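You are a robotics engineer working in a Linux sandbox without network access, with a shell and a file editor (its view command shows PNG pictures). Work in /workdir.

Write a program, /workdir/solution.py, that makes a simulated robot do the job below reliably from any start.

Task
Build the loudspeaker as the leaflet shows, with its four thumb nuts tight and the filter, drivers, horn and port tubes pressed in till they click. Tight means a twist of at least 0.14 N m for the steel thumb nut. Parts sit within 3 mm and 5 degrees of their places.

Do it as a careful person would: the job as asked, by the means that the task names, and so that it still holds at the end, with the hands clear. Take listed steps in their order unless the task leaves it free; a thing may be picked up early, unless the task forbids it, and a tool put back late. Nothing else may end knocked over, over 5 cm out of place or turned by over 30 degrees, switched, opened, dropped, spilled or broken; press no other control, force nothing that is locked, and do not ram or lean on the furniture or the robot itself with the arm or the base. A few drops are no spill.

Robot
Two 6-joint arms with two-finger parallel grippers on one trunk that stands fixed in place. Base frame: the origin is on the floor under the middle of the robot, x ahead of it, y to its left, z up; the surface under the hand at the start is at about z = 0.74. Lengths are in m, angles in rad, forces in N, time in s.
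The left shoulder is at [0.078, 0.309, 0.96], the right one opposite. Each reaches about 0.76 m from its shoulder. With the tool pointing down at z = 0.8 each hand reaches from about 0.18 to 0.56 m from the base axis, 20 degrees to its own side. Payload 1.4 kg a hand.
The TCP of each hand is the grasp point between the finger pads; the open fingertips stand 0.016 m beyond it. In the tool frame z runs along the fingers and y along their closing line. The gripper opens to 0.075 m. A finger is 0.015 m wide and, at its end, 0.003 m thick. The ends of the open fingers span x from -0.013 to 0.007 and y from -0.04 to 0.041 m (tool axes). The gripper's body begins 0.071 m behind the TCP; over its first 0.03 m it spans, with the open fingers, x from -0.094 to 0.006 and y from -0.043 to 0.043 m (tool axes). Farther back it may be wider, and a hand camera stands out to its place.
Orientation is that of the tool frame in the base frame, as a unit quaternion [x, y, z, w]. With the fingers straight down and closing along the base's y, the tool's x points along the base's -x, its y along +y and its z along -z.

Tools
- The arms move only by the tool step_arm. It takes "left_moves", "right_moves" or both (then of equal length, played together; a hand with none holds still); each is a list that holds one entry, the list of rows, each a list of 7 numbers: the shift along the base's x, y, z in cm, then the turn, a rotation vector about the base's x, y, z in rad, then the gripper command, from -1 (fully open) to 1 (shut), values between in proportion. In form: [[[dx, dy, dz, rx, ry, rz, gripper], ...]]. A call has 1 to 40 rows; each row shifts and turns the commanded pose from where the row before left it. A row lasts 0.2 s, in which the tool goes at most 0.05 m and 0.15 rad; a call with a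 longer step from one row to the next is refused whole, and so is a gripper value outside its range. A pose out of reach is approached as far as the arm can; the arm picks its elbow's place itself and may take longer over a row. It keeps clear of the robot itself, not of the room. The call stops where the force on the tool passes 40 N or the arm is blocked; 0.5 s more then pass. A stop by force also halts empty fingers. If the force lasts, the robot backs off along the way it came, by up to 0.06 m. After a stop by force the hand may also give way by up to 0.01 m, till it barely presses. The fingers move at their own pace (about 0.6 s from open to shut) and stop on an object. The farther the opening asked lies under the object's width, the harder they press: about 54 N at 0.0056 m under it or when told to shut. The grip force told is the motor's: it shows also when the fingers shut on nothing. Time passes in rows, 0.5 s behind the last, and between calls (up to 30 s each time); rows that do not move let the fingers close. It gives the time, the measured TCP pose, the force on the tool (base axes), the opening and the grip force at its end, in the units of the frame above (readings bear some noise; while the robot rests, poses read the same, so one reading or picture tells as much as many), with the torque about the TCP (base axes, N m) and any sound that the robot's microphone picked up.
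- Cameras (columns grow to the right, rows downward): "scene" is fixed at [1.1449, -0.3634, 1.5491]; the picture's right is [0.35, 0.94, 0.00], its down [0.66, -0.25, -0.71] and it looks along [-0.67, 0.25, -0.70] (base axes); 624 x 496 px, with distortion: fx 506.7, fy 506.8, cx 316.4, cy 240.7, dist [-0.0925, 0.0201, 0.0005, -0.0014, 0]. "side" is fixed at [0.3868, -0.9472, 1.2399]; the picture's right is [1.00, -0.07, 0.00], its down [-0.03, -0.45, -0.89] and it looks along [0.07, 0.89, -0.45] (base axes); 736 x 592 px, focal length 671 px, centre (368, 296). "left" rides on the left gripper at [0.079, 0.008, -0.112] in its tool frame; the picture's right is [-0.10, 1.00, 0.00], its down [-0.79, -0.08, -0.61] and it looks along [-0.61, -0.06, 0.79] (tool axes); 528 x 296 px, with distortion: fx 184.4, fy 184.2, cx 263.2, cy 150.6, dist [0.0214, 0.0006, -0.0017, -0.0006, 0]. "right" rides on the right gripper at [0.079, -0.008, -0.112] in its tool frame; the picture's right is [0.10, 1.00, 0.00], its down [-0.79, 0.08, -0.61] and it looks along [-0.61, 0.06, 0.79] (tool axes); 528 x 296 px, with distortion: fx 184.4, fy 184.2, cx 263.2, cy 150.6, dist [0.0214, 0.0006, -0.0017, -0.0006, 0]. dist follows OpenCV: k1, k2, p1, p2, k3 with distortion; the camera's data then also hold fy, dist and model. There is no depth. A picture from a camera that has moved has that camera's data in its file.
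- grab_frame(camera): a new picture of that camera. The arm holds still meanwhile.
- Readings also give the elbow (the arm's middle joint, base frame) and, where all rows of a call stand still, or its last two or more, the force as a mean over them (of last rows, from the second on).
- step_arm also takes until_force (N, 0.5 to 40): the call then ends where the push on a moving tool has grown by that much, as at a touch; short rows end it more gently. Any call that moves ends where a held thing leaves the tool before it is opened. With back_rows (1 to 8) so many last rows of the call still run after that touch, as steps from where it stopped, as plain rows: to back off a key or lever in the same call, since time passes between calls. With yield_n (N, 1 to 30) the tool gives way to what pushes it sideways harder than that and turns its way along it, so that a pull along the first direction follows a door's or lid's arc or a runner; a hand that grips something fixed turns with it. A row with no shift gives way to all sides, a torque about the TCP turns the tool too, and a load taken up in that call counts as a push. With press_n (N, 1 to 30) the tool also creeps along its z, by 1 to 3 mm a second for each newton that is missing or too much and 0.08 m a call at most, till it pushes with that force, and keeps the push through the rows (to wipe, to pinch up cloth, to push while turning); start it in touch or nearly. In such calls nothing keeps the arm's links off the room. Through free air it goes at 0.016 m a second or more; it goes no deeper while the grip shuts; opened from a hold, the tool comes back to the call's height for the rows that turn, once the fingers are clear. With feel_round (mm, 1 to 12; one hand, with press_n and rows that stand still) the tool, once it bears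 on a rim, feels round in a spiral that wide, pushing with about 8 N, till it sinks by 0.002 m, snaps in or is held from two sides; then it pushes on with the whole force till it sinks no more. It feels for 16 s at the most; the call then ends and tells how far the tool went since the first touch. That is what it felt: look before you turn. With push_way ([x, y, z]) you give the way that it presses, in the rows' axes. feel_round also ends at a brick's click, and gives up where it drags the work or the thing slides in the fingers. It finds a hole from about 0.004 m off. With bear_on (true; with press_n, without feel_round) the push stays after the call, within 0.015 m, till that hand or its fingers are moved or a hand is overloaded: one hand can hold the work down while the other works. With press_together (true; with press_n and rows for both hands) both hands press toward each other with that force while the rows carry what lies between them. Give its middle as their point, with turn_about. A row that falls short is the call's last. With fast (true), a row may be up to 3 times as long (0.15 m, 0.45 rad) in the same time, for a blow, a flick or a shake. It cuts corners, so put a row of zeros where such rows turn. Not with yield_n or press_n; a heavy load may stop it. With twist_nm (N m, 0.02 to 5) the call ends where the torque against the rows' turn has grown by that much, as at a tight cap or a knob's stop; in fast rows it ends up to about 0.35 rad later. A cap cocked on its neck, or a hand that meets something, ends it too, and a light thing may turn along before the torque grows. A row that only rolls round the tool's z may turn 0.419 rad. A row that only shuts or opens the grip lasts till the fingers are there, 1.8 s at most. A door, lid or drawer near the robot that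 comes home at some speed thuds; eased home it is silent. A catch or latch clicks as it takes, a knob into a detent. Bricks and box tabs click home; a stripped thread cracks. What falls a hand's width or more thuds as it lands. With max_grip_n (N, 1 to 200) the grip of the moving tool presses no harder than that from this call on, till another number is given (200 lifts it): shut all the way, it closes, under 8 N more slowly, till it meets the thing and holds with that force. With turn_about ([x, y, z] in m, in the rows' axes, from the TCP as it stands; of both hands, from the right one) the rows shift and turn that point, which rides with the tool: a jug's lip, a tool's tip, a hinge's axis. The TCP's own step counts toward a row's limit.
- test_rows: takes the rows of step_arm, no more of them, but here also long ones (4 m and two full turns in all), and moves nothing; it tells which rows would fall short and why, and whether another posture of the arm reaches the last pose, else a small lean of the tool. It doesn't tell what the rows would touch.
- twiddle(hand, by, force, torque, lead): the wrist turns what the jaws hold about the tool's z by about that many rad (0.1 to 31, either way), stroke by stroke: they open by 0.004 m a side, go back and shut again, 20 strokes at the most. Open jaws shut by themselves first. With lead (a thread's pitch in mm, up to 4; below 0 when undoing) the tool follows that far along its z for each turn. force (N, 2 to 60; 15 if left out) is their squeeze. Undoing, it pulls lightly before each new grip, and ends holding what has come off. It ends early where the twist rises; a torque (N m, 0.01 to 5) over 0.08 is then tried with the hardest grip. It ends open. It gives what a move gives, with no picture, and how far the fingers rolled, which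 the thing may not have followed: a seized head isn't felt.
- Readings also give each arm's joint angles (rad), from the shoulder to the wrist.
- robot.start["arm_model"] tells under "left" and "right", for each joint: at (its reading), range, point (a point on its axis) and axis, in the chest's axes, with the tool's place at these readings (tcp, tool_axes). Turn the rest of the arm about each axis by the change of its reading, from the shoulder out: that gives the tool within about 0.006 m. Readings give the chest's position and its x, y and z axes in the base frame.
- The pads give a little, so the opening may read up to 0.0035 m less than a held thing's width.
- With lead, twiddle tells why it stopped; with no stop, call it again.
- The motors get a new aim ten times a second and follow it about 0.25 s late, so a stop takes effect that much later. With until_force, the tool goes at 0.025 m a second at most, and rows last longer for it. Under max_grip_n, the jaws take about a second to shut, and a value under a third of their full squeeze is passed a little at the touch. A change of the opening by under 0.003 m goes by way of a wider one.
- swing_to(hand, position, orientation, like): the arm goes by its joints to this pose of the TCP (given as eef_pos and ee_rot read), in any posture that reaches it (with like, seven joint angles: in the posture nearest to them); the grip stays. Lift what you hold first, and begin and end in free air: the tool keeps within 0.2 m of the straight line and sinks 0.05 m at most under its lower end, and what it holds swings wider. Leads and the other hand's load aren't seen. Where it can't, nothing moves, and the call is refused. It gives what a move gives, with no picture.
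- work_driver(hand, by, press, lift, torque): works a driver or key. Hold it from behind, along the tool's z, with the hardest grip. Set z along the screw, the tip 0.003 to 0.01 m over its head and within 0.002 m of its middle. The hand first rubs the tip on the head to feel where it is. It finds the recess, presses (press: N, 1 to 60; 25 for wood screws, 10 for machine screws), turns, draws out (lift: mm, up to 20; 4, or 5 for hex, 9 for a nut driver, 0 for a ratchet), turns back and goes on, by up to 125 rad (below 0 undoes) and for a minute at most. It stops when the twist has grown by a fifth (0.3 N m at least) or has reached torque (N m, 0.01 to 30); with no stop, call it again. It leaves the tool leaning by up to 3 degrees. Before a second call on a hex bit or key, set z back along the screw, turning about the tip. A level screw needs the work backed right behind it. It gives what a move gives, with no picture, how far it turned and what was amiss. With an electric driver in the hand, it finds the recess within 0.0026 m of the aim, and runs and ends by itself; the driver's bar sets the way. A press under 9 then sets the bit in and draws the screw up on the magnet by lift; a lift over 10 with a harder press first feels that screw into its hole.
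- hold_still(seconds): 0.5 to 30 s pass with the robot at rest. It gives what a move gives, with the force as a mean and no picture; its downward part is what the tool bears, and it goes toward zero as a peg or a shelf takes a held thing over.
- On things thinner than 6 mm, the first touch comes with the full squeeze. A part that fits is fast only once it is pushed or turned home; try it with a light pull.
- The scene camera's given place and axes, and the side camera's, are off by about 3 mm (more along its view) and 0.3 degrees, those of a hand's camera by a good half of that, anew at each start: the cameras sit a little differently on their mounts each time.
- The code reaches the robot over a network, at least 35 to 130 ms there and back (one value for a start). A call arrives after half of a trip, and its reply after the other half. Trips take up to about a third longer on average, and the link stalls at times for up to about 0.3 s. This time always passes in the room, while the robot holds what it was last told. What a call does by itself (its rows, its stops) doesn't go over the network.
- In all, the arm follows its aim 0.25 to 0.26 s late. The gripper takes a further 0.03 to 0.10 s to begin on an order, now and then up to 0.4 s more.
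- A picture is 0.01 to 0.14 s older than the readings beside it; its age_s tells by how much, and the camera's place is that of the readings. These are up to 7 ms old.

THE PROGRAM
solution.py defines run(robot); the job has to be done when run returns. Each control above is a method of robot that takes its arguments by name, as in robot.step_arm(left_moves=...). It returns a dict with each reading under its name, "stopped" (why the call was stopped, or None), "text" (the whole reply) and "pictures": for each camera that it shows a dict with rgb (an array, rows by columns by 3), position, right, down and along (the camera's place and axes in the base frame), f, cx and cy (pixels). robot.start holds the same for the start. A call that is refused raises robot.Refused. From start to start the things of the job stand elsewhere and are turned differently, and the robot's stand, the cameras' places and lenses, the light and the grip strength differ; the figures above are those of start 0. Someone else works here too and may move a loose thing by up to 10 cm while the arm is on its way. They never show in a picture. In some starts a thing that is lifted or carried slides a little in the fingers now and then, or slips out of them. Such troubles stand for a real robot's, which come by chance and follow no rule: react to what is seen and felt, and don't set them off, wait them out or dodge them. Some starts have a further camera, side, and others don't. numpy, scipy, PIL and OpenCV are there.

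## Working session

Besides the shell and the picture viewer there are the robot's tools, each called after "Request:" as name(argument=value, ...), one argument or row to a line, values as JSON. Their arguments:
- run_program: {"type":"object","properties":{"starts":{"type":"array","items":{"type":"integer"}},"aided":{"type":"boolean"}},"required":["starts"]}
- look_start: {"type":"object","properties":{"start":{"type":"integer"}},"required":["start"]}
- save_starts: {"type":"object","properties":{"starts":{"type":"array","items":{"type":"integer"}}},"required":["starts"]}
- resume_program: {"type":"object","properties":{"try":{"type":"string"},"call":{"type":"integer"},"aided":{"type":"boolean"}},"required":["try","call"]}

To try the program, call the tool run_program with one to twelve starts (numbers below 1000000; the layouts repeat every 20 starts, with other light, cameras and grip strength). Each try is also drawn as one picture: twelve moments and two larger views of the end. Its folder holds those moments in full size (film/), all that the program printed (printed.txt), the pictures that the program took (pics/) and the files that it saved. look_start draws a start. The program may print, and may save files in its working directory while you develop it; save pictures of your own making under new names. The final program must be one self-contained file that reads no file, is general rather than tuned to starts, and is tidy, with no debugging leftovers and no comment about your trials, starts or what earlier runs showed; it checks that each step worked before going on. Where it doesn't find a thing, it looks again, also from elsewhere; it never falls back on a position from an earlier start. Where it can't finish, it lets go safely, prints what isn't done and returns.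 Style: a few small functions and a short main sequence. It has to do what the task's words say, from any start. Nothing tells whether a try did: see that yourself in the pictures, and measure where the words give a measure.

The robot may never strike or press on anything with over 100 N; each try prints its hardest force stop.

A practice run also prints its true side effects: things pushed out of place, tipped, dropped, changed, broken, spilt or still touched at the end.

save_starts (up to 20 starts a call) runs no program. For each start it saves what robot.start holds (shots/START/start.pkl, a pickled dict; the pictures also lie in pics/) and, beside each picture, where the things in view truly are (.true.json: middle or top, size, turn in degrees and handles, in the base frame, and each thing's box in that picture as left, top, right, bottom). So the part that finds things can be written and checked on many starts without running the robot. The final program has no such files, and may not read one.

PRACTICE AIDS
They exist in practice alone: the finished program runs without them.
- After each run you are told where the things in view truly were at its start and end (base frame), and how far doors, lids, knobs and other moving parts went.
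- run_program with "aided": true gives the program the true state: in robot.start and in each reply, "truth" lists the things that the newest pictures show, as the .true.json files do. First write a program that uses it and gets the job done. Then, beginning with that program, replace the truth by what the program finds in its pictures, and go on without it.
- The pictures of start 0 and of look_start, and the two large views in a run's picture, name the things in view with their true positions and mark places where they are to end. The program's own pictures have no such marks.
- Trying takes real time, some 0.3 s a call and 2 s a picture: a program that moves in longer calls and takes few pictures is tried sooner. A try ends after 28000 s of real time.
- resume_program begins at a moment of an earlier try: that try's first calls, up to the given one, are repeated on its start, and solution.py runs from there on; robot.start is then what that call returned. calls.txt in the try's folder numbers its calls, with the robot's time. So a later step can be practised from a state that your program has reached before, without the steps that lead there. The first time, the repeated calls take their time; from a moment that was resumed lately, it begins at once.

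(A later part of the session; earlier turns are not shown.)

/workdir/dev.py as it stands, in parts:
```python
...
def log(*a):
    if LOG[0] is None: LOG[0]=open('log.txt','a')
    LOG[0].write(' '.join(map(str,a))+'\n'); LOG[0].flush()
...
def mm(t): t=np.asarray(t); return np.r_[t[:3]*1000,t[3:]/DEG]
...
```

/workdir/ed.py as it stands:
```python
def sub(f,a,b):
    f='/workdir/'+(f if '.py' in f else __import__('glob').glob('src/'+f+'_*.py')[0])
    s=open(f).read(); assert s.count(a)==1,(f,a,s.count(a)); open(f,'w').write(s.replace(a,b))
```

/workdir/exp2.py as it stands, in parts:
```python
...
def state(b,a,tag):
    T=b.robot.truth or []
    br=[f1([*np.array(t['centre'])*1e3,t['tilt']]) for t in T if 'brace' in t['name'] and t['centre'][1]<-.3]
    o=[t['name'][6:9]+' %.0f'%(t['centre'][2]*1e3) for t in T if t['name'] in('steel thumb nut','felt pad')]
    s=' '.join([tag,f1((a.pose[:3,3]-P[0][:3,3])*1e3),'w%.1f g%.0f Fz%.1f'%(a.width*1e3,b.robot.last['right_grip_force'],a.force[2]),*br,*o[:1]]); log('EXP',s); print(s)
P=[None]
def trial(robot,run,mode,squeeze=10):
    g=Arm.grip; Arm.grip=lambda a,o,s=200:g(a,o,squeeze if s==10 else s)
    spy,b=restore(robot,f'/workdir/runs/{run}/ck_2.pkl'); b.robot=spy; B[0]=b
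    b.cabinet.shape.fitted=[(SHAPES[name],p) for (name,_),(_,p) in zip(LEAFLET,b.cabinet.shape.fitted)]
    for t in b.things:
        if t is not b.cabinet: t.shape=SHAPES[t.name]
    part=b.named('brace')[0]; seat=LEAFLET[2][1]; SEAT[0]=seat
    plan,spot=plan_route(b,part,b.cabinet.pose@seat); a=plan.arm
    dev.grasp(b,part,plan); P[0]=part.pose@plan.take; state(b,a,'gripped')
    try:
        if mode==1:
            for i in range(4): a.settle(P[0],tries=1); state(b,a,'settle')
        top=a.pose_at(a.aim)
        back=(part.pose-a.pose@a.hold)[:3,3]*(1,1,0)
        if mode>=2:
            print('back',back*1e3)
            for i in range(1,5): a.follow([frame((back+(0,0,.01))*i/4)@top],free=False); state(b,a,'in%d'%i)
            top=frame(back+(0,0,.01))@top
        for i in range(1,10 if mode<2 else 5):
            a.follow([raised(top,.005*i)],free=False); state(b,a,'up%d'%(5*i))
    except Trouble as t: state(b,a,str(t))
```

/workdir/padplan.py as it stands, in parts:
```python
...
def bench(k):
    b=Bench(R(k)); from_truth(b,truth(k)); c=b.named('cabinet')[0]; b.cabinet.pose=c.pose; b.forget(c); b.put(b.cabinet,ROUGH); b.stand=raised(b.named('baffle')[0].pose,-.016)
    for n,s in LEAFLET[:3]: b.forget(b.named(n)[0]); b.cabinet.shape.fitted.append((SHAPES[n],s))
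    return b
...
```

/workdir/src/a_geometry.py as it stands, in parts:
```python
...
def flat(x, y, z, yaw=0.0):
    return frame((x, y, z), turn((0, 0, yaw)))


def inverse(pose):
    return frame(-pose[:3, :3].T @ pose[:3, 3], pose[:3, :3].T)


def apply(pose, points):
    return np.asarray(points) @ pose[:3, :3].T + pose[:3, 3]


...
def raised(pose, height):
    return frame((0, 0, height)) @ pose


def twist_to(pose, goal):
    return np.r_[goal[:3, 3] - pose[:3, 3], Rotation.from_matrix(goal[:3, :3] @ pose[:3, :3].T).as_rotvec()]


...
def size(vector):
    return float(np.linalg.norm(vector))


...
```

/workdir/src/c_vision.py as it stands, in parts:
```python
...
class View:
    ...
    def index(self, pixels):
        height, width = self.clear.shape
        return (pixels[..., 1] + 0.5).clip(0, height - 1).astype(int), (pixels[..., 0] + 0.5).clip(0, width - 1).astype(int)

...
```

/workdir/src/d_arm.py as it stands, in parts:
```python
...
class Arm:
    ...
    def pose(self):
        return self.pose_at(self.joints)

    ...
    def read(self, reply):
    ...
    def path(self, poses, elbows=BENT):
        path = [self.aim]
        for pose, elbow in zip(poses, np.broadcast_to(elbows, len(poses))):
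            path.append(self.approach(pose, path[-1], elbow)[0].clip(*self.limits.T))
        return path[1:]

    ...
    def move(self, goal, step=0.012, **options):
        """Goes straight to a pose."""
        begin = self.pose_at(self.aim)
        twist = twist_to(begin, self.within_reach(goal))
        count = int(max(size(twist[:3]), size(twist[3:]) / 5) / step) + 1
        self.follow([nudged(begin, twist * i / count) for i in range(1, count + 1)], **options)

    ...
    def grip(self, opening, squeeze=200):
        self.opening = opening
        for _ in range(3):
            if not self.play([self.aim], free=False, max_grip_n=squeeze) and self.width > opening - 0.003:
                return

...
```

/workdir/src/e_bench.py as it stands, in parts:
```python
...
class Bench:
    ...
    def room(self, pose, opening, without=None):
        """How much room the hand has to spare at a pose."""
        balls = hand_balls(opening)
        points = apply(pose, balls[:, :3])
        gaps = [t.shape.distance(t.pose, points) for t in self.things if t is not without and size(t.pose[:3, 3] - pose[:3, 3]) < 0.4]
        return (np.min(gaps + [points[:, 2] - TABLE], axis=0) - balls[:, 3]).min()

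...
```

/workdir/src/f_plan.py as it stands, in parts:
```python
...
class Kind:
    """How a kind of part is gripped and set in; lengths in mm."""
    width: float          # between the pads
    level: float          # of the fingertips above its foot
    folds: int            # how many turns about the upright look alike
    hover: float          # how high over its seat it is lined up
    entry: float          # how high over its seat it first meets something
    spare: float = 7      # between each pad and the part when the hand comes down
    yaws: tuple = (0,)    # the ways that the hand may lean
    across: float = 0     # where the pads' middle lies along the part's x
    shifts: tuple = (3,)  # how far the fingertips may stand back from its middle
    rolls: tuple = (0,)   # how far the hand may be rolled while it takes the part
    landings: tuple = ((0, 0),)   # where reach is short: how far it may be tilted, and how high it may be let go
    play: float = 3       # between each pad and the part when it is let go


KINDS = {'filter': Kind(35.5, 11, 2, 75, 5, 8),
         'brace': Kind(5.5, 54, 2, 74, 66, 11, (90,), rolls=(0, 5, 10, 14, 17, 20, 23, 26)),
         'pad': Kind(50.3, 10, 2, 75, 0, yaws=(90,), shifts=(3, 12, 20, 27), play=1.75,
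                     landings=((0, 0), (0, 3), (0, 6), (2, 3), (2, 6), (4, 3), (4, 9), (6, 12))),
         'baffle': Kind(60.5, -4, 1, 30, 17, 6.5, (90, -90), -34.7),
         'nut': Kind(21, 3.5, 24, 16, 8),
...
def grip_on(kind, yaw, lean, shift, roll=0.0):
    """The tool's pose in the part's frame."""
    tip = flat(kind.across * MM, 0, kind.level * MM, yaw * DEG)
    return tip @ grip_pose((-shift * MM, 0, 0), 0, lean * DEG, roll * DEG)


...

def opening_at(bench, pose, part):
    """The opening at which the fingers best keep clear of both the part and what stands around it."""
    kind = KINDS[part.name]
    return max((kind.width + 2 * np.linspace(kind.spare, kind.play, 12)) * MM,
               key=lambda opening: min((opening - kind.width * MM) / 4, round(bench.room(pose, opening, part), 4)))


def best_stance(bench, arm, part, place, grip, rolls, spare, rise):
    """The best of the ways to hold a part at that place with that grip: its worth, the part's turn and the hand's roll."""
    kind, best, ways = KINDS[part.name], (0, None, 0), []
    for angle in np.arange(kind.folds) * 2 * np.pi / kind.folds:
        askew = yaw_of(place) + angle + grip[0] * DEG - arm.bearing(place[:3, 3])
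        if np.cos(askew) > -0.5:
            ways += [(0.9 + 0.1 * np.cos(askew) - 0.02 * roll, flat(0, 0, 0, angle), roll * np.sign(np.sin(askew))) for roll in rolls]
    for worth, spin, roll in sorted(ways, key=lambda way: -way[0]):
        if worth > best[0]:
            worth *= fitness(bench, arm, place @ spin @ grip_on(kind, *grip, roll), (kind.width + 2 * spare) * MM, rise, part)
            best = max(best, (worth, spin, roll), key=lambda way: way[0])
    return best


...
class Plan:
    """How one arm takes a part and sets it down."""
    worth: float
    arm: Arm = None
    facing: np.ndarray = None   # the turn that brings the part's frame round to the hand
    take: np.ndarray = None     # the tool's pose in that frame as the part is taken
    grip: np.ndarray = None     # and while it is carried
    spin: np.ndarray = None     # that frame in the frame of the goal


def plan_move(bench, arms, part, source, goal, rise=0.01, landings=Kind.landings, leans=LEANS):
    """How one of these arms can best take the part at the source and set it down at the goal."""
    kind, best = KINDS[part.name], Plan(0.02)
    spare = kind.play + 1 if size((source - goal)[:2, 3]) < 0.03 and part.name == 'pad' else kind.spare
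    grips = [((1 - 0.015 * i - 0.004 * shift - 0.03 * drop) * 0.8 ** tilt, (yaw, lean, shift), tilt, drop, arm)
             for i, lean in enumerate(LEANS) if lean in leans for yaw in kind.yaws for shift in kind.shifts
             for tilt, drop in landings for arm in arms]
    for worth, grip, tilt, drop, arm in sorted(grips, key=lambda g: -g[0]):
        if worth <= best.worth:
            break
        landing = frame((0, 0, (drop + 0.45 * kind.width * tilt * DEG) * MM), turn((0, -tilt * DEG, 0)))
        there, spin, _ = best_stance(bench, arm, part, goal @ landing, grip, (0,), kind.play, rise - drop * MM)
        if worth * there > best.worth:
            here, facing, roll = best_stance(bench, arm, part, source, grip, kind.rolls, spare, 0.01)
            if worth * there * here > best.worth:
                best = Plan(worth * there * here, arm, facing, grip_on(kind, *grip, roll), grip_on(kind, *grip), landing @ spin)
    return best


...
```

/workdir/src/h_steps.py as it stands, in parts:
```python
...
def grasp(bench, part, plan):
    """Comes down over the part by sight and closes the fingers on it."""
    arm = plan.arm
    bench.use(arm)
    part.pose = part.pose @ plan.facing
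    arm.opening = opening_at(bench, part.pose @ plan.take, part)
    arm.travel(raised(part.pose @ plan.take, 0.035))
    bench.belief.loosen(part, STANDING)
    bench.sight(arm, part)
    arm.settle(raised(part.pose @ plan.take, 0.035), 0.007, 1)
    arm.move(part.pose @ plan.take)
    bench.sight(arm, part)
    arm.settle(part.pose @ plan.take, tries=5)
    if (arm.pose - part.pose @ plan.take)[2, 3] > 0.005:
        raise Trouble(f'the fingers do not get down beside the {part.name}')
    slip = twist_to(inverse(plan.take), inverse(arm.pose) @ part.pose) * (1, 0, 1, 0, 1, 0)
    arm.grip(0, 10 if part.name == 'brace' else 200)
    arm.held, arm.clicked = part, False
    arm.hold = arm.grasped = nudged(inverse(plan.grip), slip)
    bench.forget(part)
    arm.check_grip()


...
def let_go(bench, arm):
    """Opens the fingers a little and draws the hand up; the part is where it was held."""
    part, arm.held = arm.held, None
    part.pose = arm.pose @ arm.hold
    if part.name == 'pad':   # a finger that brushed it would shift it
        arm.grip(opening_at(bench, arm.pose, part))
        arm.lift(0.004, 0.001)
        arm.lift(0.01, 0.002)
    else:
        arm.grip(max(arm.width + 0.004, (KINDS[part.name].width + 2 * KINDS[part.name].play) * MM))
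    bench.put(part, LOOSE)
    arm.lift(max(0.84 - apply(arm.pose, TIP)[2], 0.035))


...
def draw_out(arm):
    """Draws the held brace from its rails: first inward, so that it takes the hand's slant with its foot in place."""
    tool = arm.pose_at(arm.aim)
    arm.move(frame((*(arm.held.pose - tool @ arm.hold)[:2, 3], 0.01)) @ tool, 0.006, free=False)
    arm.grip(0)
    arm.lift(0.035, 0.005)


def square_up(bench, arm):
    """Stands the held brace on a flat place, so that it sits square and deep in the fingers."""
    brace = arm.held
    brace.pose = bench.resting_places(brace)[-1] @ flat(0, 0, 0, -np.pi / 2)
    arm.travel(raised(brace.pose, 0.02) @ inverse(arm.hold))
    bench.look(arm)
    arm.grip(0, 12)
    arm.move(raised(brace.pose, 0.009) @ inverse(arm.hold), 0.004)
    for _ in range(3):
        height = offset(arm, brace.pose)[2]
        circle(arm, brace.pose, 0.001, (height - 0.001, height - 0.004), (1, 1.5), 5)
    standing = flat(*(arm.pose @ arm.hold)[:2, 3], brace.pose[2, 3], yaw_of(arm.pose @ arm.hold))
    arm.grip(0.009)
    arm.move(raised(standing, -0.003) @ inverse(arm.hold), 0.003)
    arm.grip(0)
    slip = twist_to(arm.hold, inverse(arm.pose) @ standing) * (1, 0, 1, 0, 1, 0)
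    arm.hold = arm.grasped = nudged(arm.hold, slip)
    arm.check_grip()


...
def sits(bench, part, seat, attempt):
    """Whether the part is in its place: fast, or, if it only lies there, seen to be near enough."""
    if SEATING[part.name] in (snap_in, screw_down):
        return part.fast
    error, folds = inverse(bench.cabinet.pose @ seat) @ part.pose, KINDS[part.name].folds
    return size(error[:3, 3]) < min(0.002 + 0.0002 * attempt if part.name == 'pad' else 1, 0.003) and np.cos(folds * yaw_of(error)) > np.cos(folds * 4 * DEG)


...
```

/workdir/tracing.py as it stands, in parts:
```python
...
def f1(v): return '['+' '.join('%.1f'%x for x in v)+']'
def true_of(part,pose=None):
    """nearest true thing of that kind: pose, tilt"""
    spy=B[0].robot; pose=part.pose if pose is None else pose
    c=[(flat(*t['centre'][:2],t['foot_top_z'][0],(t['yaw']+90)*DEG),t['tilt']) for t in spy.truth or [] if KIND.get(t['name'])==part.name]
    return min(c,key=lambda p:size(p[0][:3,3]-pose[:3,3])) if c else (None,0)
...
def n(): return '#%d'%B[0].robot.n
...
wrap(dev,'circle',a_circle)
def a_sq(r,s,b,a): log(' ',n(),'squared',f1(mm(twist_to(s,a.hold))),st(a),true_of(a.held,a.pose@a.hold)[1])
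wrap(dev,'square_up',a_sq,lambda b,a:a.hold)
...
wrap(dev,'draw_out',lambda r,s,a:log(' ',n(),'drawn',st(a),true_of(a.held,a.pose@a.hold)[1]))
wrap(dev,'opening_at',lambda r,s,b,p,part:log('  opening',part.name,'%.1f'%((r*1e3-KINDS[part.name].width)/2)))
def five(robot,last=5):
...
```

```bash
cd /workdir; python3 - <<'E'
from ed import sub
s=open('src/f_plan.py').read()
a=s.index('def opening_at'); b=s.index('def best_stance')
s=s[:a]+'''def opening_at(bench, pose, part, least):
    """The widest opening around a part that leaves the fingers room; the least is given in mm a side."""
    kind = KINDS[part.name]
    openings = (kind.width + 2 * np.arange(least, kind.spare + 0.1, 0.5)) * MM
    return max((opening for opening in openings if bench.room(pose, opening, part) > 0.002), default=openings[0])


'''+s[b:]
open('src/f_plan.py','w').write(s)
sub('f',"play=1.75,","play=1.5,")
sub('f',"""    spin: np.ndarray = None     # that frame in the frame of the goal
""","""    spin: np.ndarray = None     # that frame in the frame of the goal
    spare: float = 0            # the least between each pad and the part when the hand comes down, in mm
""")
sub('f',"""    play: float = 3       # between each pad and the part when it is let go
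""","""    play: float = 3       # between each pad and the part when it is let go
    deeper: float = 0     # how much lower the fingertips stand while it is taken
""")
sub('f',"Kind(5.5, 54, 2, 74, 66, 11, (90,), rolls=(0, 5, 10, 14, 17, 20, 23, 26)),","Kind(5.5, 54, 2, 74, 66, 13, (90,), rolls=(0, 5, 10, 14, 17, 20, 23, 26), deeper=7),")
sub('f',"    spare = kind.play + 1 if size(","    spare = kind.play if size(")
sub('f',"""            here, facing, roll = best_stance(bench, arm, part, source, grip, kind.rolls, spare, 0.01)
            if worth * there * here > best.worth:
                best = Plan(worth * there * here, arm, facing, grip_on(kind, *grip, roll), grip_on(kind, *grip), landing @ spin)
""","""            here, facing, roll = best_stance(bench, arm, part, source @ lower, grip, kind.rolls, spare, 0.01)
            if worth * there * here > best.worth:
                best = Plan(worth * there * here, arm, facing, lower @ grip_on(kind, *grip, roll), lower @ grip_on(kind, *grip), landing @ spin, spare)
""")
sub('f',"""    kind, best = KINDS[part.name], Plan(0.02)
""","""    kind = KINDS[part.name]
    best, lower = Plan(0.02), flat(0, 0, -kind.deeper * MM)
""")
sub('h',"opening_at(bench, part.pose @ plan.take, part)","opening_at(bench, part.pose @ plan.take, part, plan.spare)")
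sub('h',"    arm.grip(0, 10 if part.name == 'brace' else 200)\n","    arm.grip(0)\n")
sub('h',"""    part, arm.held = arm.held, None
    part.pose = arm.pose @ arm.hold
    if part.name == 'pad':   # a finger that brushed it would shift it
        arm.grip(opening_at(bench, arm.pose, part))
""","""    part, kind, arm.held = arm.held, KINDS[arm.held.name], None
    part.pose = arm.pose @ arm.hold
    if part.name == 'pad':   # a finger that brushed it would shift it
        arm.grip(opening_at(bench, arm.pose, part, kind.play))
""")
sub('h',"(KINDS[part.name].width + 2 * KINDS[part.name].play) * MM))","(kind.width + 2 * kind.play) * MM))")
sub('h',"""@ tool, 0.006, free=False)
    arm.grip(0)
""","""@ tool, 0.006, free=False)
""")
sub('h',"so that it sits square and deep in the fingers","so that it sits square and at the right depth in the fingers")
sub('h',"arm.move(raised(standing, -0.003) @ inverse(arm.hold), 0.003)","arm.move(raised(standing, (KINDS['brace'].deeper - 2) * MM) @ inverse(arm.hold), 0.003)")
sub('h',"min(0.002 + 0.0002 * attempt if part.name == 'pad' else 1, 0.003)","min(0.0024 + 0.0001 * attempt if part.name == 'pad' else 1, 0.003)")
s=open('tracing.py').read().replace("lambda r,s,b,p,part:log('  opening'","lambda r,s,b,p,part,l:part.name=='pad' and log('  opening'")
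s=s.replace("log(' ',n(),'squared',f1(mm(twist_to(s,a.hold))),","log(' ',n(),'squared',f1(mm(twist_to(s,a.hold))),'level %.1f'%(apply(inverse(a.hold),TIP)[2]*1e3),")
open('tracing.py','w').write(s)
s=open('exp2.py').read()
s=s.replace("back=(part.pose-a.pose@a.hold)","back=(part.pose-top@a.hold)").replace("*o[:1]])","*o[:1],*['%.0f'%(t['centre'][0]*1e3) for t in T if t['name']=='felt pad'][:1]])")
s=s.replace("range(1,10 if mode<2 else 5)","range(1,10 if mode<2 else 8)")
s+="    dev.square_up(b,a); print('level',apply(inverse(a.hold),TIP)*1e3,true_of(part,a.pose@a.hold)[1])\n"
open('exp2.py','w').write(s)
E
cat > solution.py <<'E'
import sys; sys.path.insert(0,'/workdir')
import exp2
def run(robot): exp2.trial(robot,'028_start95',2)
E
```

```text
(no output)
```

Request:
resume_program(
  try="028_start95",
  call=87,
  aided=true,
)

```text
start 95: the program ran to its end; ended at 177 s after 31 calls; force stops 0; side effects: ff brace2 is still touched; picture: runs/029_start95/film.png
truly, at the start (base frame, m): plywood speaker cabinet middle [0.556, -0.077, 0.787], turned -83.0 degrees; plywood brace middle [0.623, -0.405, 0.78], turned -90.0 degrees; felt pad middle [0.563, -0.368, 0.758], turned -90.0 degrees; plywood brace middle [0.67, -0.405, 0.78], turned -90.0 degrees; felt pad middle [0.487, -0.368, 0.758], turned -90.0 degrees; speaker baffle middle [0.383, -0.08, 0.768], turned -90.0 degrees; filter module middle [0.525, -0.469, 0.761], turned -90.0 degrees; steel thumb nut middle [0.419, -0.333, 0.754], turned -90.0 degrees; steel thumb nut middle [0.419, -0.381, 0.754], turned -90.0 degrees; steel thumb nut middle [0.419, -0.429, 0.754], turned -90.0 degrees; steel thumb nut middle [0.419, -0.477, 0.754], turned -90.0 degrees; cone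 driver middle [0.45, 0.205, 0.77], turned -90.0 degrees; cone driver middle [0.45, 0.295, 0.77], turned -90.0 degrees; cone driver middle [0.545, 0.205, 0.77], turned -90.0 degrees; cone driver middle [0.545, 0.295, 0.77], turned -90.0 degrees; treble horn middle [0.645, 0.25, 0.77], turned -90.0 degrees
truly, at the end (base frame, m): plywood speaker cabinet middle [0.556, -0.077, 0.787], turned -83.0 degrees; plywood brace middle [0.553, -0.045, 0.784], turned 7.0 degrees; felt pad middle [0.56, -0.366, 0.758], turned -89.0 degrees; plywood brace middle [0.381, -0.122, 0.805], turned 0.0 degrees; felt pad middle [0.484, -0.367, 0.758], turned -89.0 degrees; speaker baffle middle [0.383, -0.08, 0.768], turned -90.0 degrees; filter module middle [0.556, -0.077, 0.765], turned -84.0 degrees; steel thumb nut middle [0.416, -0.333, 0.754], turned -89.0 degrees; steel thumb nut middle [0.417, -0.381, 0.754], turned -89.0 degrees; steel thumb nut middle [0.417, -0.429, 0.754], turned -89.0 degrees; steel thumb nut middle [0.418, -0.477, 0.754], turned -89.0 degrees; cone driver middle [0.45, 0.205, 0.77], turned -90.0 degrees; cone driver middle [0.45, 0.295, 0.77], turned -90.0 degrees; cone driver middle [0.545, 0.205, 0.77], turned -90.0 degrees; cone driver middle [0.545, 0.295, 0.77], turned -90.0 degrees; treble horn middle [0.645, 0.25, 0.77], turned -90.0 degrees
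gripped [-13.6 -1.0 3.3] w5.5 g55 Fz7.2 [659.0 -403.0 783.0 20.0] ad 758 561
back [-20.8  -0.4  -0. ]
in1 [-16.9 -1.3 3.7] w5.3 g56 Fz2.7 [658.0 -404.0 785.0 22.0] ad 758 561
in2 [-17.9 -1.5 4.5] w5.2 g56 Fz2.3 [657.0 -404.0 785.0 23.0] ad 758 561
in3 [-19.1 -1.4 4.4] w5.2 g56 Fz1.4 [657.0 -404.0 786.0 24.0] ad 758 561
in4 [-20.5 -0.7 4.6] w5.2 g56 Fz-1.7 [656.0 -403.0 786.0 25.0] ad 758 561
up5 [-21.5 -0.3 6.3] w5.2 g56 Fz-1.9 [655.0 -402.0 787.0 25.0] ad 758 560
up10 [-22.7 -0.1 17.7] w5.2 g56 Fz-0.3 [654.0 -402.0 799.0 25.0] ad 758 560
up15 [-22.0 -0.2 23.7] w5.2 g56 Fz-0.7 [654.0 -402.0 805.0 25.0] ad 758 560
up20 [-22.7 0.0 25.5] w5.2 g56 Fz-0.8 [654.0 -402.0 807.0 25.0] ad 758 560
up25 [-22.8 -0.2 29.4] w5.2 g56 Fz-1.8 [654.0 -402.0 811.0 25.0] ad 758 560
up30 [-23.5 -0.1 36.6] w5.2 g57 Fz-1.5 [653.0 -402.0 818.0 25.0] ad 758 560
up35 [-22.9 -0.0 41.7] w5.2 g57 Fz-1.8 [653.0 -403.0 823.0 25.0] ad 758 560
level [-0.  -2.9 54.5] 1
```

```bash
cd /workdir; cat > solution.py <<'E'
import sys; sys.path.insert(0,'/workdir')
from tracing import five as run
E
(python3 padplan.py 4 10 0 3 > v/pp_a.txt & python3 padplan.py 15 19 18 5 > v/pp_b.txt; wait); cat v/pp_a.txt v/pp_b.txt
```

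```text
4 [559. -70.] 5 l w0.82 lean34 sh3 tilt0 z0 elbow0.94 room [(1.8), (0.5), (-1.5)] | r w0.44 lean27 sh3 tilt2 z4 elbow0.87 room [(2.5), (1.2), (-0.7)]
10 [562. -83.] 8 l w0.84 lean31 sh3 tilt0 z0 elbow0.89 room [(2.0), (0.9), (-0.5)] | r w0.27 lean18 sh3 tilt4 z5 elbow0.85 room [(2.2), (1.7), (0.0)]
0 [557. -80.] -4 r w0.37 lean43 sh20 tilt0 z6 elbow0.82 room [(1.5), (0.5), (-1.5)] | r w0.84 lean12 sh3 tilt0 z0 elbow0.95 room [(5.9), (4.9), (3.5)]
3 [544. -78.] -3 r w0.65 lean40 sh20 tilt0 z3 elbow0.88 room [(1.8), (0.5), (-1.5)] | r w0.84 lean12 sh3 tilt0 z0 elbow1.06 room [(5.9), (4.9), (3.5)]
15 [556. -77.] 7 l w0.83 lean31 sh3 tilt0 z0 elbow0.95 room [(2.0), (0.9), (-0.5)] | r w0.38 lean23 sh3 tilt2 z4 elbow0.83 room [(3.0), (2.0), (0.7)]
19 [563. -69.] -5 r w0.15 lean43 sh20 tilt0 z6 elbow0.69 room [(1.5), (0.5), (-1.5)] | r w0.83 lean18 sh3 tilt0 z0 elbow0.97 room [(5.1), (3.9), (2.2)]
18 [559. -83.] -7 r w0.39 lean43 sh12 tilt0 z6 elbow0.79 room [(1.8), (0.5), (-1.4)] | r w0.85 lean12 sh3 tilt0 z0 elbow1.00 room [(5.9), (4.9), (3.5)]
5 [543. -70.] -3 l w0.72 lean37 sh12 tilt0 z0 elbow0.86 room [(1.7), (0.5), (-1.5)] | r w0.84 lean12 sh3 tilt0 z0 elbow1.05 room [(5.9), (4.9), (3.5)]
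```

Request:
run_program(
  starts=[95,99,84,35,24,90,98,39],
  aided=true,
)

```text
start 95: the program ran to its end; ended at 482 s after 270 calls; force stops 0; side effects: none; picture: runs/030_start95/film.png
truly, at the start (base frame, m): plywood speaker cabinet middle [0.556, -0.077, 0.787], turned -83.0 degrees; plywood brace middle [0.623, -0.405, 0.78], turned -90.0 degrees; felt pad middle [0.563, -0.368, 0.758], turned -90.0 degrees; plywood brace middle [0.67, -0.405, 0.78], turned -90.0 degrees; felt pad middle [0.487, -0.368, 0.758], turned -90.0 degrees; speaker baffle middle [0.383, -0.08, 0.768], turned -90.0 degrees; filter module middle [0.525, -0.469, 0.761], turned -90.0 degrees; steel thumb nut middle [0.419, -0.333, 0.754], turned -90.0 degrees; steel thumb nut middle [0.419, -0.381, 0.754], turned -90.0 degrees; steel thumb nut middle [0.419, -0.429, 0.754], turned -90.0 degrees; steel thumb nut middle [0.419, -0.477, 0.754], turned -90.0 degrees; cone driver middle [0.45, 0.205, 0.77], turned -90.0 degrees; cone driver middle [0.45, 0.295, 0.77], turned -90.0 degrees; cone driver middle [0.545, 0.205, 0.77], turned -90.0 degrees; cone driver middle [0.545, 0.295, 0.77], turned -90.0 degrees; treble horn middle [0.645, 0.25, 0.77], turned -90.0 degrees
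truly, at the end (base frame, m): plywood speaker cabinet middle [0.556, -0.077, 0.787], turned -83.0 degrees; plywood brace middle [0.553, -0.045, 0.784], turned 7.0 degrees; felt pad middle [0.568, -0.183, 0.762], turned 97.0 degrees; plywood brace middle [0.56, -0.109, 0.784], turned 7.0 degrees; felt pad middle [0.544, 0.03, 0.762], turned 97.0 degrees; speaker baffle middle [0.383, -0.08, 0.768], turned -90.0 degrees; filter module middle [0.556, -0.077, 0.765], turned -84.0 degrees; steel thumb nut middle [0.413, -0.331, 0.754], turned -89.0 degrees; steel thumb nut middle [0.414, -0.379, 0.754], turned -89.0 degrees; steel thumb nut middle [0.414, -0.427, 0.754], turned -89.0 degrees; steel thumb nut middle [0.414, -0.475, 0.754], turned -89.0 degrees; cone driver middle [0.45, 0.205, 0.77], turned -90.0 degrees; cone driver middle [0.45, 0.295, 0.77], turned -90.0 degrees; cone driver middle [0.545, 0.205, 0.77], turned -90.0 degrees; cone driver middle [0.545, 0.295, 0.77], turned -90.0 degrees; treble horn middle [0.645, 0.25, 0.77], turned -90.0 degrees
Trying again: the brace does not go in.

start 99: the program ran to its end; ended at 361 s after 197 calls; force stops 0; side effects: none; picture: runs/030_start99/film.png
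truly, at the start (base frame, m): plywood speaker cabinet middle [0.563, -0.069, 0.787], turned -95.0 degrees; plywood brace middle [0.623, -0.405, 0.78], turned -90.0 degrees; felt pad middle [0.563, -0.368, 0.758], turned -90.0 degrees; plywood brace middle [0.67, -0.405, 0.78], turned -90.0 degrees; felt pad middle [0.487, -0.368, 0.758], turned -90.0 degrees; speaker baffle middle [0.383, -0.08, 0.768], turned -90.0 degrees; filter module middle [0.525, -0.469, 0.761], turned -90.0 degrees; steel thumb nut middle [0.419, -0.333, 0.754], turned -90.0 degrees; steel thumb nut middle [0.419, -0.381, 0.754], turned -90.0 degrees; steel thumb nut middle [0.419, -0.429, 0.754], turned -90.0 degrees; steel thumb nut middle [0.419, -0.477, 0.754], turned -90.0 degrees; cone driver middle [0.45, 0.205, 0.77], turned -90.0 degrees; cone driver middle [0.45, 0.295, 0.77], turned -90.0 degrees; cone driver middle [0.545, 0.205, 0.77], turned -90.0 degrees; cone driver middle [0.545, 0.295, 0.77], turned -90.0 degrees; treble horn middle [0.645, 0.25, 0.77], turned -90.0 degrees
truly, at the end (base frame, m): plywood speaker cabinet middle [0.562, -0.069, 0.787], turned -95.0 degrees; plywood brace middle [0.565, -0.037, 0.784], turned -5.0 degrees; felt pad middle [0.557, -0.364, 0.758], turned -88.0 degrees; plywood brace middle [0.559, -0.101, 0.784], turned -5.0 degrees; felt pad middle [0.569, 0.036, 0.762], turned 86.0 degrees; speaker baffle middle [0.383, -0.08, 0.768], turned -90.0 degrees; filter module middle [0.562, -0.069, 0.765], turned -96.0 degrees; steel thumb nut middle [0.414, -0.331, 0.754], turned -89.0 degrees; steel thumb nut middle [0.415, -0.38, 0.754], turned -89.0 degrees; steel thumb nut middle [0.416, -0.428, 0.754], turned -89.0 degrees; steel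 thumb nut middle [0.416, -0.476, 0.754], turned -89.0 degrees; cone driver middle [0.45, 0.205, 0.77], turned -90.0 degrees; cone driver middle [0.45, 0.295, 0.77], turned -90.0 degrees; cone driver middle [0.545, 0.205, 0.77], turned -90.0 degrees; cone driver middle [0.545, 0.295, 0.77], turned -90.0 degrees; treble horn middle [0.645, 0.25, 0.77], turned -90.0 degrees
Trying again: neither arm can bring the pad to its place.
Trying again: neither arm can bring the pad to its place.
Trying again: neither arm can bring the pad to its place.
Trying again: neither arm can bring the pad to its place.
Trying again: neither arm can bring the pad to its place.
Trying again: neither arm can bring the pad to its place.
CRASH .fit_part(b,*step)
                                ~~~~~~~~~~~~^^^^^^^^^
  File "/workdir/tracing.py", line 25, in w
    r=fn(*a,**k)
  File "/workdir/src/h_steps.py", line 357, in fit_part
    raise Trouble(f'the {name} does not get into its place')
dev.Trouble: the pad does not get into its place

start 84: the program ran to its end; ended at 344 s after 201 calls; force stops 0; side effects: none; picture: runs/030_start84/film.png
truly, at the start (base frame, m): plywood speaker cabinet middle [0.559, -0.07, 0.787], turned -85.0 degrees; plywood brace middle [0.623, -0.405, 0.78], turned -90.0 degrees; felt pad middle [0.563, -0.368, 0.758], turned -90.0 degrees; plywood brace middle [0.67, -0.405, 0.78], turned -90.0 degrees; felt pad middle [0.487, -0.368, 0.758], turned -90.0 degrees; speaker baffle middle [0.384, -0.089, 0.768], turned -89.0 degrees; filter module middle [0.525, -0.469, 0.761], turned -90.0 degrees; steel thumb nut middle [0.419, -0.333, 0.754], turned -90.0 degrees; steel thumb nut middle [0.419, -0.381, 0.754], turned -90.0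 degrees; steel thumb nut middle [0.419, -0.429, 0.754], turned -90.0 degrees; steel thumb nut middle [0.419, -0.477, 0.754], turned -90.0 degrees; cone driver middle [0.45, 0.205, 0.77], turned -90.0 degrees; cone driver middle [0.45, 0.295, 0.77], turned -90.0 degrees; cone driver middle [0.545, 0.205, 0.77], turned -90.0 degrees; cone driver middle [0.545, 0.295, 0.77], turned -90.0 degrees; treble horn middle [0.645, 0.25, 0.77], turned -90.0 degrees
truly, at the end (base frame, m): plywood speaker cabinet middle [0.559, -0.07, 0.787], turned -85.0 degrees; plywood brace middle [0.556, -0.038, 0.784], turned 5.0 degrees; felt pad middle [0.568, -0.176, 0.762], turned 95.0 degrees; plywood brace middle [0.561, -0.102, 0.784], turned 5.0 degrees; felt pad middle [0.55, 0.036, 0.762], turned 95.0 degrees; speaker baffle middle [0.384, -0.089, 0.768], turned -89.0 degrees; filter module middle [0.559, -0.07, 0.765], turned -86.0 degrees; steel thumb nut middle [0.417, -0.33, 0.754], turned -89.0 degrees; steel thumb nut middle [0.417, -0.379, 0.754], turned -90.0 degrees; steel thumb nut middle [0.418, -0.426, 0.754], turned -89.0 degrees; steel thumb nut middle [0.419, -0.475, 0.754], turned -89.0 degrees; cone driver middle [0.45, 0.205, 0.77], turned -90.0 degrees; cone driver middle [0.45, 0.295, 0.77], turned -90.0 degrees; cone driver middle [0.545, 0.205, 0.77], turned -90.0 degrees; cone driver middle [0.545, 0.295, 0.77], turned -90.0 degrees; treble horn middle [0.645, 0.25, 0.77], turned -90.0 degrees

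start 35: the program ran to its end; ended at 404 s after 205 calls; force stops 0; side effects: none; picture: runs/030_start35/film.png
truly, at the start (base frame, m): plywood speaker cabinet middle [0.556, -0.077, 0.787], turned -83.0 degrees; plywood brace middle [0.623, -0.405, 0.78], turned -90.0 degrees; felt pad middle [0.563, -0.368, 0.758], turned -90.0 degrees; plywood brace middle [0.67, -0.405, 0.78], turned -90.0 degrees; felt pad middle [0.487, -0.368, 0.758], turned -90.0 degrees; speaker baffle middle [0.383, -0.08, 0.768], turned -90.0 degrees; filter module middle [0.525, -0.469, 0.761], turned -90.0 degrees; steel thumb nut middle [0.419, -0.333, 0.754], turned -90.0 degrees; steel thumb nut middle [0.419, -0.381, 0.754], turned -90.0 degrees; steel thumb nut middle [0.419, -0.429, 0.754], turned -90.0 degrees; steel thumb nut middle [0.419, -0.477, 0.754], turned -90.0 degrees; cone driver middle [0.45, 0.205, 0.77], turned -90.0 degrees; cone driver middle [0.45, 0.295, 0.77], turned -90.0 degrees; cone driver middle [0.545, 0.205, 0.77], turned -90.0 degrees; cone driver middle [0.545, 0.295, 0.77], turned -90.0 degrees; treble horn middle [0.645, 0.25, 0.77], turned -90.0 degrees
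truly, at the end (base frame, m): plywood speaker cabinet middle [0.556, -0.077, 0.787], turned -83.0 degrees; plywood brace middle [0.552, -0.045, 0.784], turned 7.0 degrees; felt pad middle [0.576, -0.181, 0.762], turned 97.0 degrees; plywood brace middle [0.56, -0.108, 0.784], turned 7.0 degrees; felt pad middle [0.543, 0.029, 0.762], turned 98.0 degrees; speaker baffle middle [0.383, -0.08, 0.768], turned -90.0 degrees; filter module middle [0.556, -0.077, 0.765], turned -84.0 degrees; steel thumb nut middle [0.413, -0.331, 0.754], turned -89.0 degrees; steel thumb nut middle [0.414, -0.379, 0.754], turned -89.0 degrees; steel thumb nut middle [0.414, -0.427, 0.754], turned -89.0 degrees; steel thumb nut middle [0.415, -0.475, 0.754], turned -89.0 degrees; cone driver middle [0.45, 0.205, 0.77], turned -90.0 degrees; cone driver middle [0.45, 0.295, 0.77], turned -90.0 degrees; cone driver middle [0.545, 0.205, 0.77], turned -90.0 degrees; cone driver middle [0.545, 0.295, 0.77], turned -90.0 degrees; treble horn middle [0.645, 0.25, 0.77], turned -90.0 degrees
Trying again: the pad is not in the fingers.
Trying again: neither arm can bring the pad to its place.
Trying again: neither arm can bring the pad to its place.
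Trying again: neither arm can bring the pad to its place.
Trying again: neither arm can bring the pad to its place.
Trying again: neither arm can bring the pad to its place.
Trying again: neither arm can bring the pad to its place.
Trying again: neither arm can bring the pad to its place.
CRASH .fit_part(b,*step)
                                ~~~~~~~~~~~~^^^^^^^^^
  File "/workdir/tracing.py", line 25, in w
    r=fn(*a,**k)
  File "/workdir/src/h_steps.py", line 357, in fit_part
    raise Trouble(f'the {name} does not get into its place')
dev.Trouble: the pad does not get into its place

start 24: the program ran to its end; ended at 101 s after 63 calls; force stops 0; side effects: none; picture: runs/030_start24/film.png
truly, at the start (base frame, m): plywood speaker cabinet middle [0.559, -0.07, 0.787], turned -85.0 degrees; plywood brace middle [0.623, -0.405, 0.78], turned -90.0 degrees; felt pad middle [0.563, -0.368, 0.758], turned -90.0 degrees; plywood brace middle [0.67, -0.405, 0.78], turned -90.0 degrees; felt pad middle [0.487, -0.368, 0.758], turned -90.0 degrees; speaker baffle middle [0.384, -0.089, 0.768], turned -89.0 degrees; filter module middle [0.525, -0.469, 0.761], turned -90.0 degrees; steel thumb nut middle [0.419, -0.333, 0.754], turned -90.0 degrees; steel thumb nut middle [0.419, -0.381, 0.754], turned -90.0 degrees; steel thumb nut middle [0.419, -0.429, 0.754], turned -90.0 degrees; steel thumb nut middle [0.419, -0.477, 0.754], turned -90.0 degrees; cone driver middle [0.45, 0.205, 0.77], turned -90.0 degrees; cone driver middle [0.45, 0.295, 0.77], turned -90.0 degrees; cone driver middle [0.545, 0.205, 0.77], turned -90.0 degrees; cone driver middle [0.545, 0.295, 0.77], turned -90.0 degrees; treble horn middle [0.645, 0.25, 0.77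], turned -90.0 degrees
truly, at the end (base frame, m): plywood speaker cabinet middle [0.559, -0.07, 0.787], turned -85.0 degrees; plywood brace middle [0.623, -0.405, 0.78], turned -90.0 degrees; felt pad middle [0.563, -0.368, 0.758], turned -90.0 degrees; plywood brace middle [0.67, -0.405, 0.78], turned -90.0 degrees; felt pad middle [0.487, -0.368, 0.758], turned -90.0 degrees; speaker baffle middle [0.384, -0.089, 0.768], turned -89.0 degrees; filter module middle [0.507, -0.445, 0.761], turned -92.0 degrees; steel thumb nut middle [0.419, -0.333, 0.754], turned -90.0 degrees; steel thumb nut middle [0.419, -0.381, 0.754], turned -90.0 degrees; steel thumb nut middle [0.419, -0.429, 0.754], turned -90.0 degrees; steel thumb nut middle [0.419, -0.477, 0.754], turned -90.0 degrees; cone driver middle [0.45, 0.205, 0.77], turned -90.0 degrees; cone driver middle [0.45, 0.295, 0.77], turned -90.0 degrees; cone driver middle [0.545, 0.205, 0.77], turned -90.0 degrees; cone driver middle [0.545, 0.295, 0.77], turned -90.0 degrees; treble horn middle [0.645, 0.25, 0.77], turned -90.0 degrees
Trying again: the filter is not where it was.
Trying again: neither arm can bring the filter to its place.
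Trying again: neither arm can bring the filter to its place.
Trying again: neither arm can bring the filter to its place.
Trying again: neither arm can bring the filter to its place.
Trying again: neither arm can bring the filter to its place.
Trying again: neither arm can bring the filter to its place.
Trying again: neither arm can bring the filter to its place.
CRASH t_part(b,*step)
                                ~~~~~~~~~~~~^^^^^^^^^
  File "/workdir/tracing.py", line 25, in w
    r=fn(*a,**k)
  File "/workdir/src/h_steps.py", line 357, in fit_part
    raise Trouble(f'the {name} does not get into its place')
dev.Trouble: the filter does not get into its place

start 90: the program ran to its end; ended at 342 s after 197 calls; force stops 0; side effects: none; picture: runs/030_start90/film.png
truly, at the start (base frame, m): plywood speaker cabinet middle [0.562, -0.083, 0.787], turned -82.0 degrees; plywood brace middle [0.618, -0.405, 0.78], turned -91.0 degrees; felt pad middle [0.559, -0.367, 0.758], turned -91.0 degrees; plywood brace middle [0.665, -0.405, 0.78], turned -91.0 degrees; felt pad middle [0.483, -0.366, 0.758], turned -91.0 degrees; speaker baffle middle [0.383, -0.08, 0.768], turned -90.0 degrees; filter module middle [0.52, -0.468, 0.761], turned -91.0 degrees; steel thumb nut middle [0.415, -0.33, 0.754], turned -91.0 degrees; steel thumb nut middle [0.415, -0.378, 0.754], turned -91.0 degrees; steel thumb nut middle [0.414, -0.426, 0.754], turned -91.0 degrees; steel thumb nut middle [0.414, -0.474, 0.754], turned -91.0 degrees; cone driver middle [0.467, 0.191, 0.77], turned -87.0 degrees; cone driver middle [0.463, 0.281, 0.77], turned -87.0 degrees; cone driver middle [0.562, 0.196, 0.77], turned -87.0 degrees; cone driver middle [0.558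, 0.286, 0.77], turned -87.0 degrees; treble horn middle [0.66, 0.245, 0.77], turned -87.0 degrees
truly, at the end (base frame, m): plywood speaker cabinet middle [0.562, -0.084, 0.787], turned -82.0 degrees; plywood brace middle [0.557, -0.052, 0.784], turned 8.0 degrees; felt pad middle [0.579, -0.189, 0.762], turned 98.0 degrees; plywood brace middle [0.567, -0.115, 0.784], turned 8.0 degrees; felt pad middle [0.548, 0.021, 0.762], turned 98.0 degrees; speaker baffle middle [0.383, -0.08, 0.768], turned -90.0 degrees; filter module middle [0.562, -0.084, 0.765], turned -82.0 degrees; steel thumb nut middle [0.411, -0.329, 0.754], turned -90.0 degrees; steel thumb nut middle [0.411, -0.377, 0.754], turned -90.0 degrees; steel thumb nut middle [0.411, -0.425, 0.754], turned -90.0 degrees; steel thumb nut middle [0.411, -0.473, 0.754], turned -90.0 degrees; cone driver middle [0.467, 0.191, 0.77], turned -87.0 degrees; cone driver middle [0.463, 0.281, 0.77], turned -87.0 degrees; cone driver middle [0.562, 0.196, 0.77], turned -87.0 degrees; cone driver middle [0.558, 0.286, 0.77], turned -87.0 degrees; treble horn middle [0.66, 0.245, 0.77], turned -87.0 degrees

start 98: the program ran to its end; ended at 345 s after 209 calls; force stops 0; side effects: none; picture: runs/030_start98/film.png
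truly, at the start (base frame, m): plywood speaker cabinet middle [0.559, -0.083, 0.787], turned -97.0 degrees; plywood brace middle [0.623, -0.405, 0.78], turned -90.0 degrees; felt pad middle [0.563, -0.368, 0.758], turned -90.0 degrees; plywood brace middle [0.67, -0.405, 0.78], turned -90.0 degrees; felt pad middle [0.487, -0.368, 0.758], turned -90.0 degrees; speaker baffle middle [0.383, -0.08, 0.768], turned -90.0 degrees; filter module middle [0.525, -0.469, 0.761], turned -90.0 degrees; steel thumb nut middle [0.419, -0.333, 0.754], turned -90.0 degrees; steel thumb nut middle [0.419, -0.381, 0.754], turned -90.0 degrees; steel thumb nut middle [0.419, -0.429, 0.754], turned -90.0 degrees; steel thumb nut middle [0.419, -0.477, 0.754], turned -90.0 degrees; cone driver middle [0.45, 0.205, 0.77], turned -90.0 degrees; cone driver middle [0.45, 0.295, 0.77], turned -90.0 degrees; cone driver middle [0.545, 0.205, 0.77], turned -90.0 degrees; cone driver middle [0.545, 0.295, 0.77], turned -90.0 degrees; treble horn middle [0.645, 0.25, 0.77], turned -90.0 degrees
truly, at the end (base frame, m): plywood speaker cabinet middle [0.559, -0.083, 0.787], turned -97.0 degrees; plywood brace middle [0.563, -0.051, 0.784], turned -7.0 degrees; felt pad middle [0.547, -0.189, 0.762], turned 83.0 degrees; plywood brace middle [0.555, -0.115, 0.784], turned -7.0 degrees; felt pad middle [0.571, 0.023, 0.762], turned 83.0 degrees; speaker baffle middle [0.383, -0.08, 0.768], turned -90.0 degrees; filter module middle [0.559, -0.083, 0.765], turned -97.0 degrees; steel thumb nut middle [0.411, -0.33, 0.754], turned -88.0 degrees; steel thumb nut middle [0.411, -0.378, 0.754], turned -88.0 degrees; steel thumb nut middle [0.413, -0.426, 0.754], turned -88.0 degrees; steel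 thumb nut middle [0.415, -0.474, 0.754], turned -87.0 degrees; cone driver middle [0.45, 0.205, 0.77], turned -90.0 degrees; cone driver middle [0.45, 0.295, 0.77], turned -90.0 degrees; cone driver middle [0.545, 0.205, 0.77], turned -90.0 degrees; cone driver middle [0.545, 0.295, 0.77], turned -90.0 degrees; treble horn middle [0.645, 0.25, 0.77], turned -90.0 degrees
Trying again: the brace is not in the fingers.

start 39: the program ran to its end; ended at 314 s after 192 calls; force stops 0; side effects: none; picture: runs/030_start39/film.png
truly, at the start (base frame, m): plywood speaker cabinet middle [0.563, -0.069, 0.787], turned -95.0 degrees; plywood brace middle [0.623, -0.405, 0.78], turned -90.0 degrees; felt pad middle [0.563, -0.368, 0.758], turned -90.0 degrees; plywood brace middle [0.67, -0.405, 0.78], turned -90.0 degrees; felt pad middle [0.487, -0.368, 0.758], turned -90.0 degrees; speaker baffle middle [0.383, -0.08, 0.768], turned -90.0 degrees; filter module middle [0.525, -0.469, 0.761], turned -90.0 degrees; steel thumb nut middle [0.419, -0.333, 0.754], turned -90.0 degrees; steel thumb nut middle [0.419, -0.381, 0.754], turned -90.0 degrees; steel thumb nut middle [0.419, -0.429, 0.754], turned -90.0 degrees; steel thumb nut middle [0.419, -0.477, 0.754], turned -90.0 degrees; cone driver middle [0.45, 0.205, 0.77], turned -90.0 degrees; cone driver middle [0.45, 0.295, 0.77], turned -90.0 degrees; cone driver middle [0.545, 0.205, 0.77], turned -90.0 degrees; cone driver middle [0.545, 0.295, 0.77], turned -90.0 degrees; treble horn middle [0.645, 0.25, 0.77], turned -90.0 degrees
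truly, at the end (base frame, m): plywood speaker cabinet middle [0.562, -0.069, 0.787], turned -95.0 degrees; plywood brace middle [0.566, -0.037, 0.784], turned -5.0 degrees; felt pad middle [0.553, -0.175, 0.762], turned 84.0 degrees; plywood brace middle [0.559, -0.101, 0.784], turned -5.0 degrees; felt pad middle [0.57, 0.035, 0.762], turned 86.0 degrees; speaker baffle middle [0.383, -0.08, 0.768], turned -90.0 degrees; filter module middle [0.562, -0.069, 0.765], turned -96.0 degrees; steel thumb nut middle [0.412, -0.331, 0.754], turned -90.0 degrees; steel thumb nut middle [0.412, -0.379, 0.754], turned -89.0 degrees; steel thumb nut middle [0.414, -0.428, 0.754], turned -89.0 degrees; steel thumb nut middle [0.415, -0.475, 0.754], turned -89.0 degrees; cone driver middle [0.45, 0.205, 0.77], turned -90.0 degrees; cone driver middle [0.45, 0.295, 0.77], turned -90.0 degrees; cone driver middle [0.545, 0.205, 0.77], turned -90.0 degrees; cone driver middle [0.545, 0.295, 0.77], turned -90.0 degrees; treble horn middle [0.645, 0.25, 0.77], turned -90.0 degrees
```

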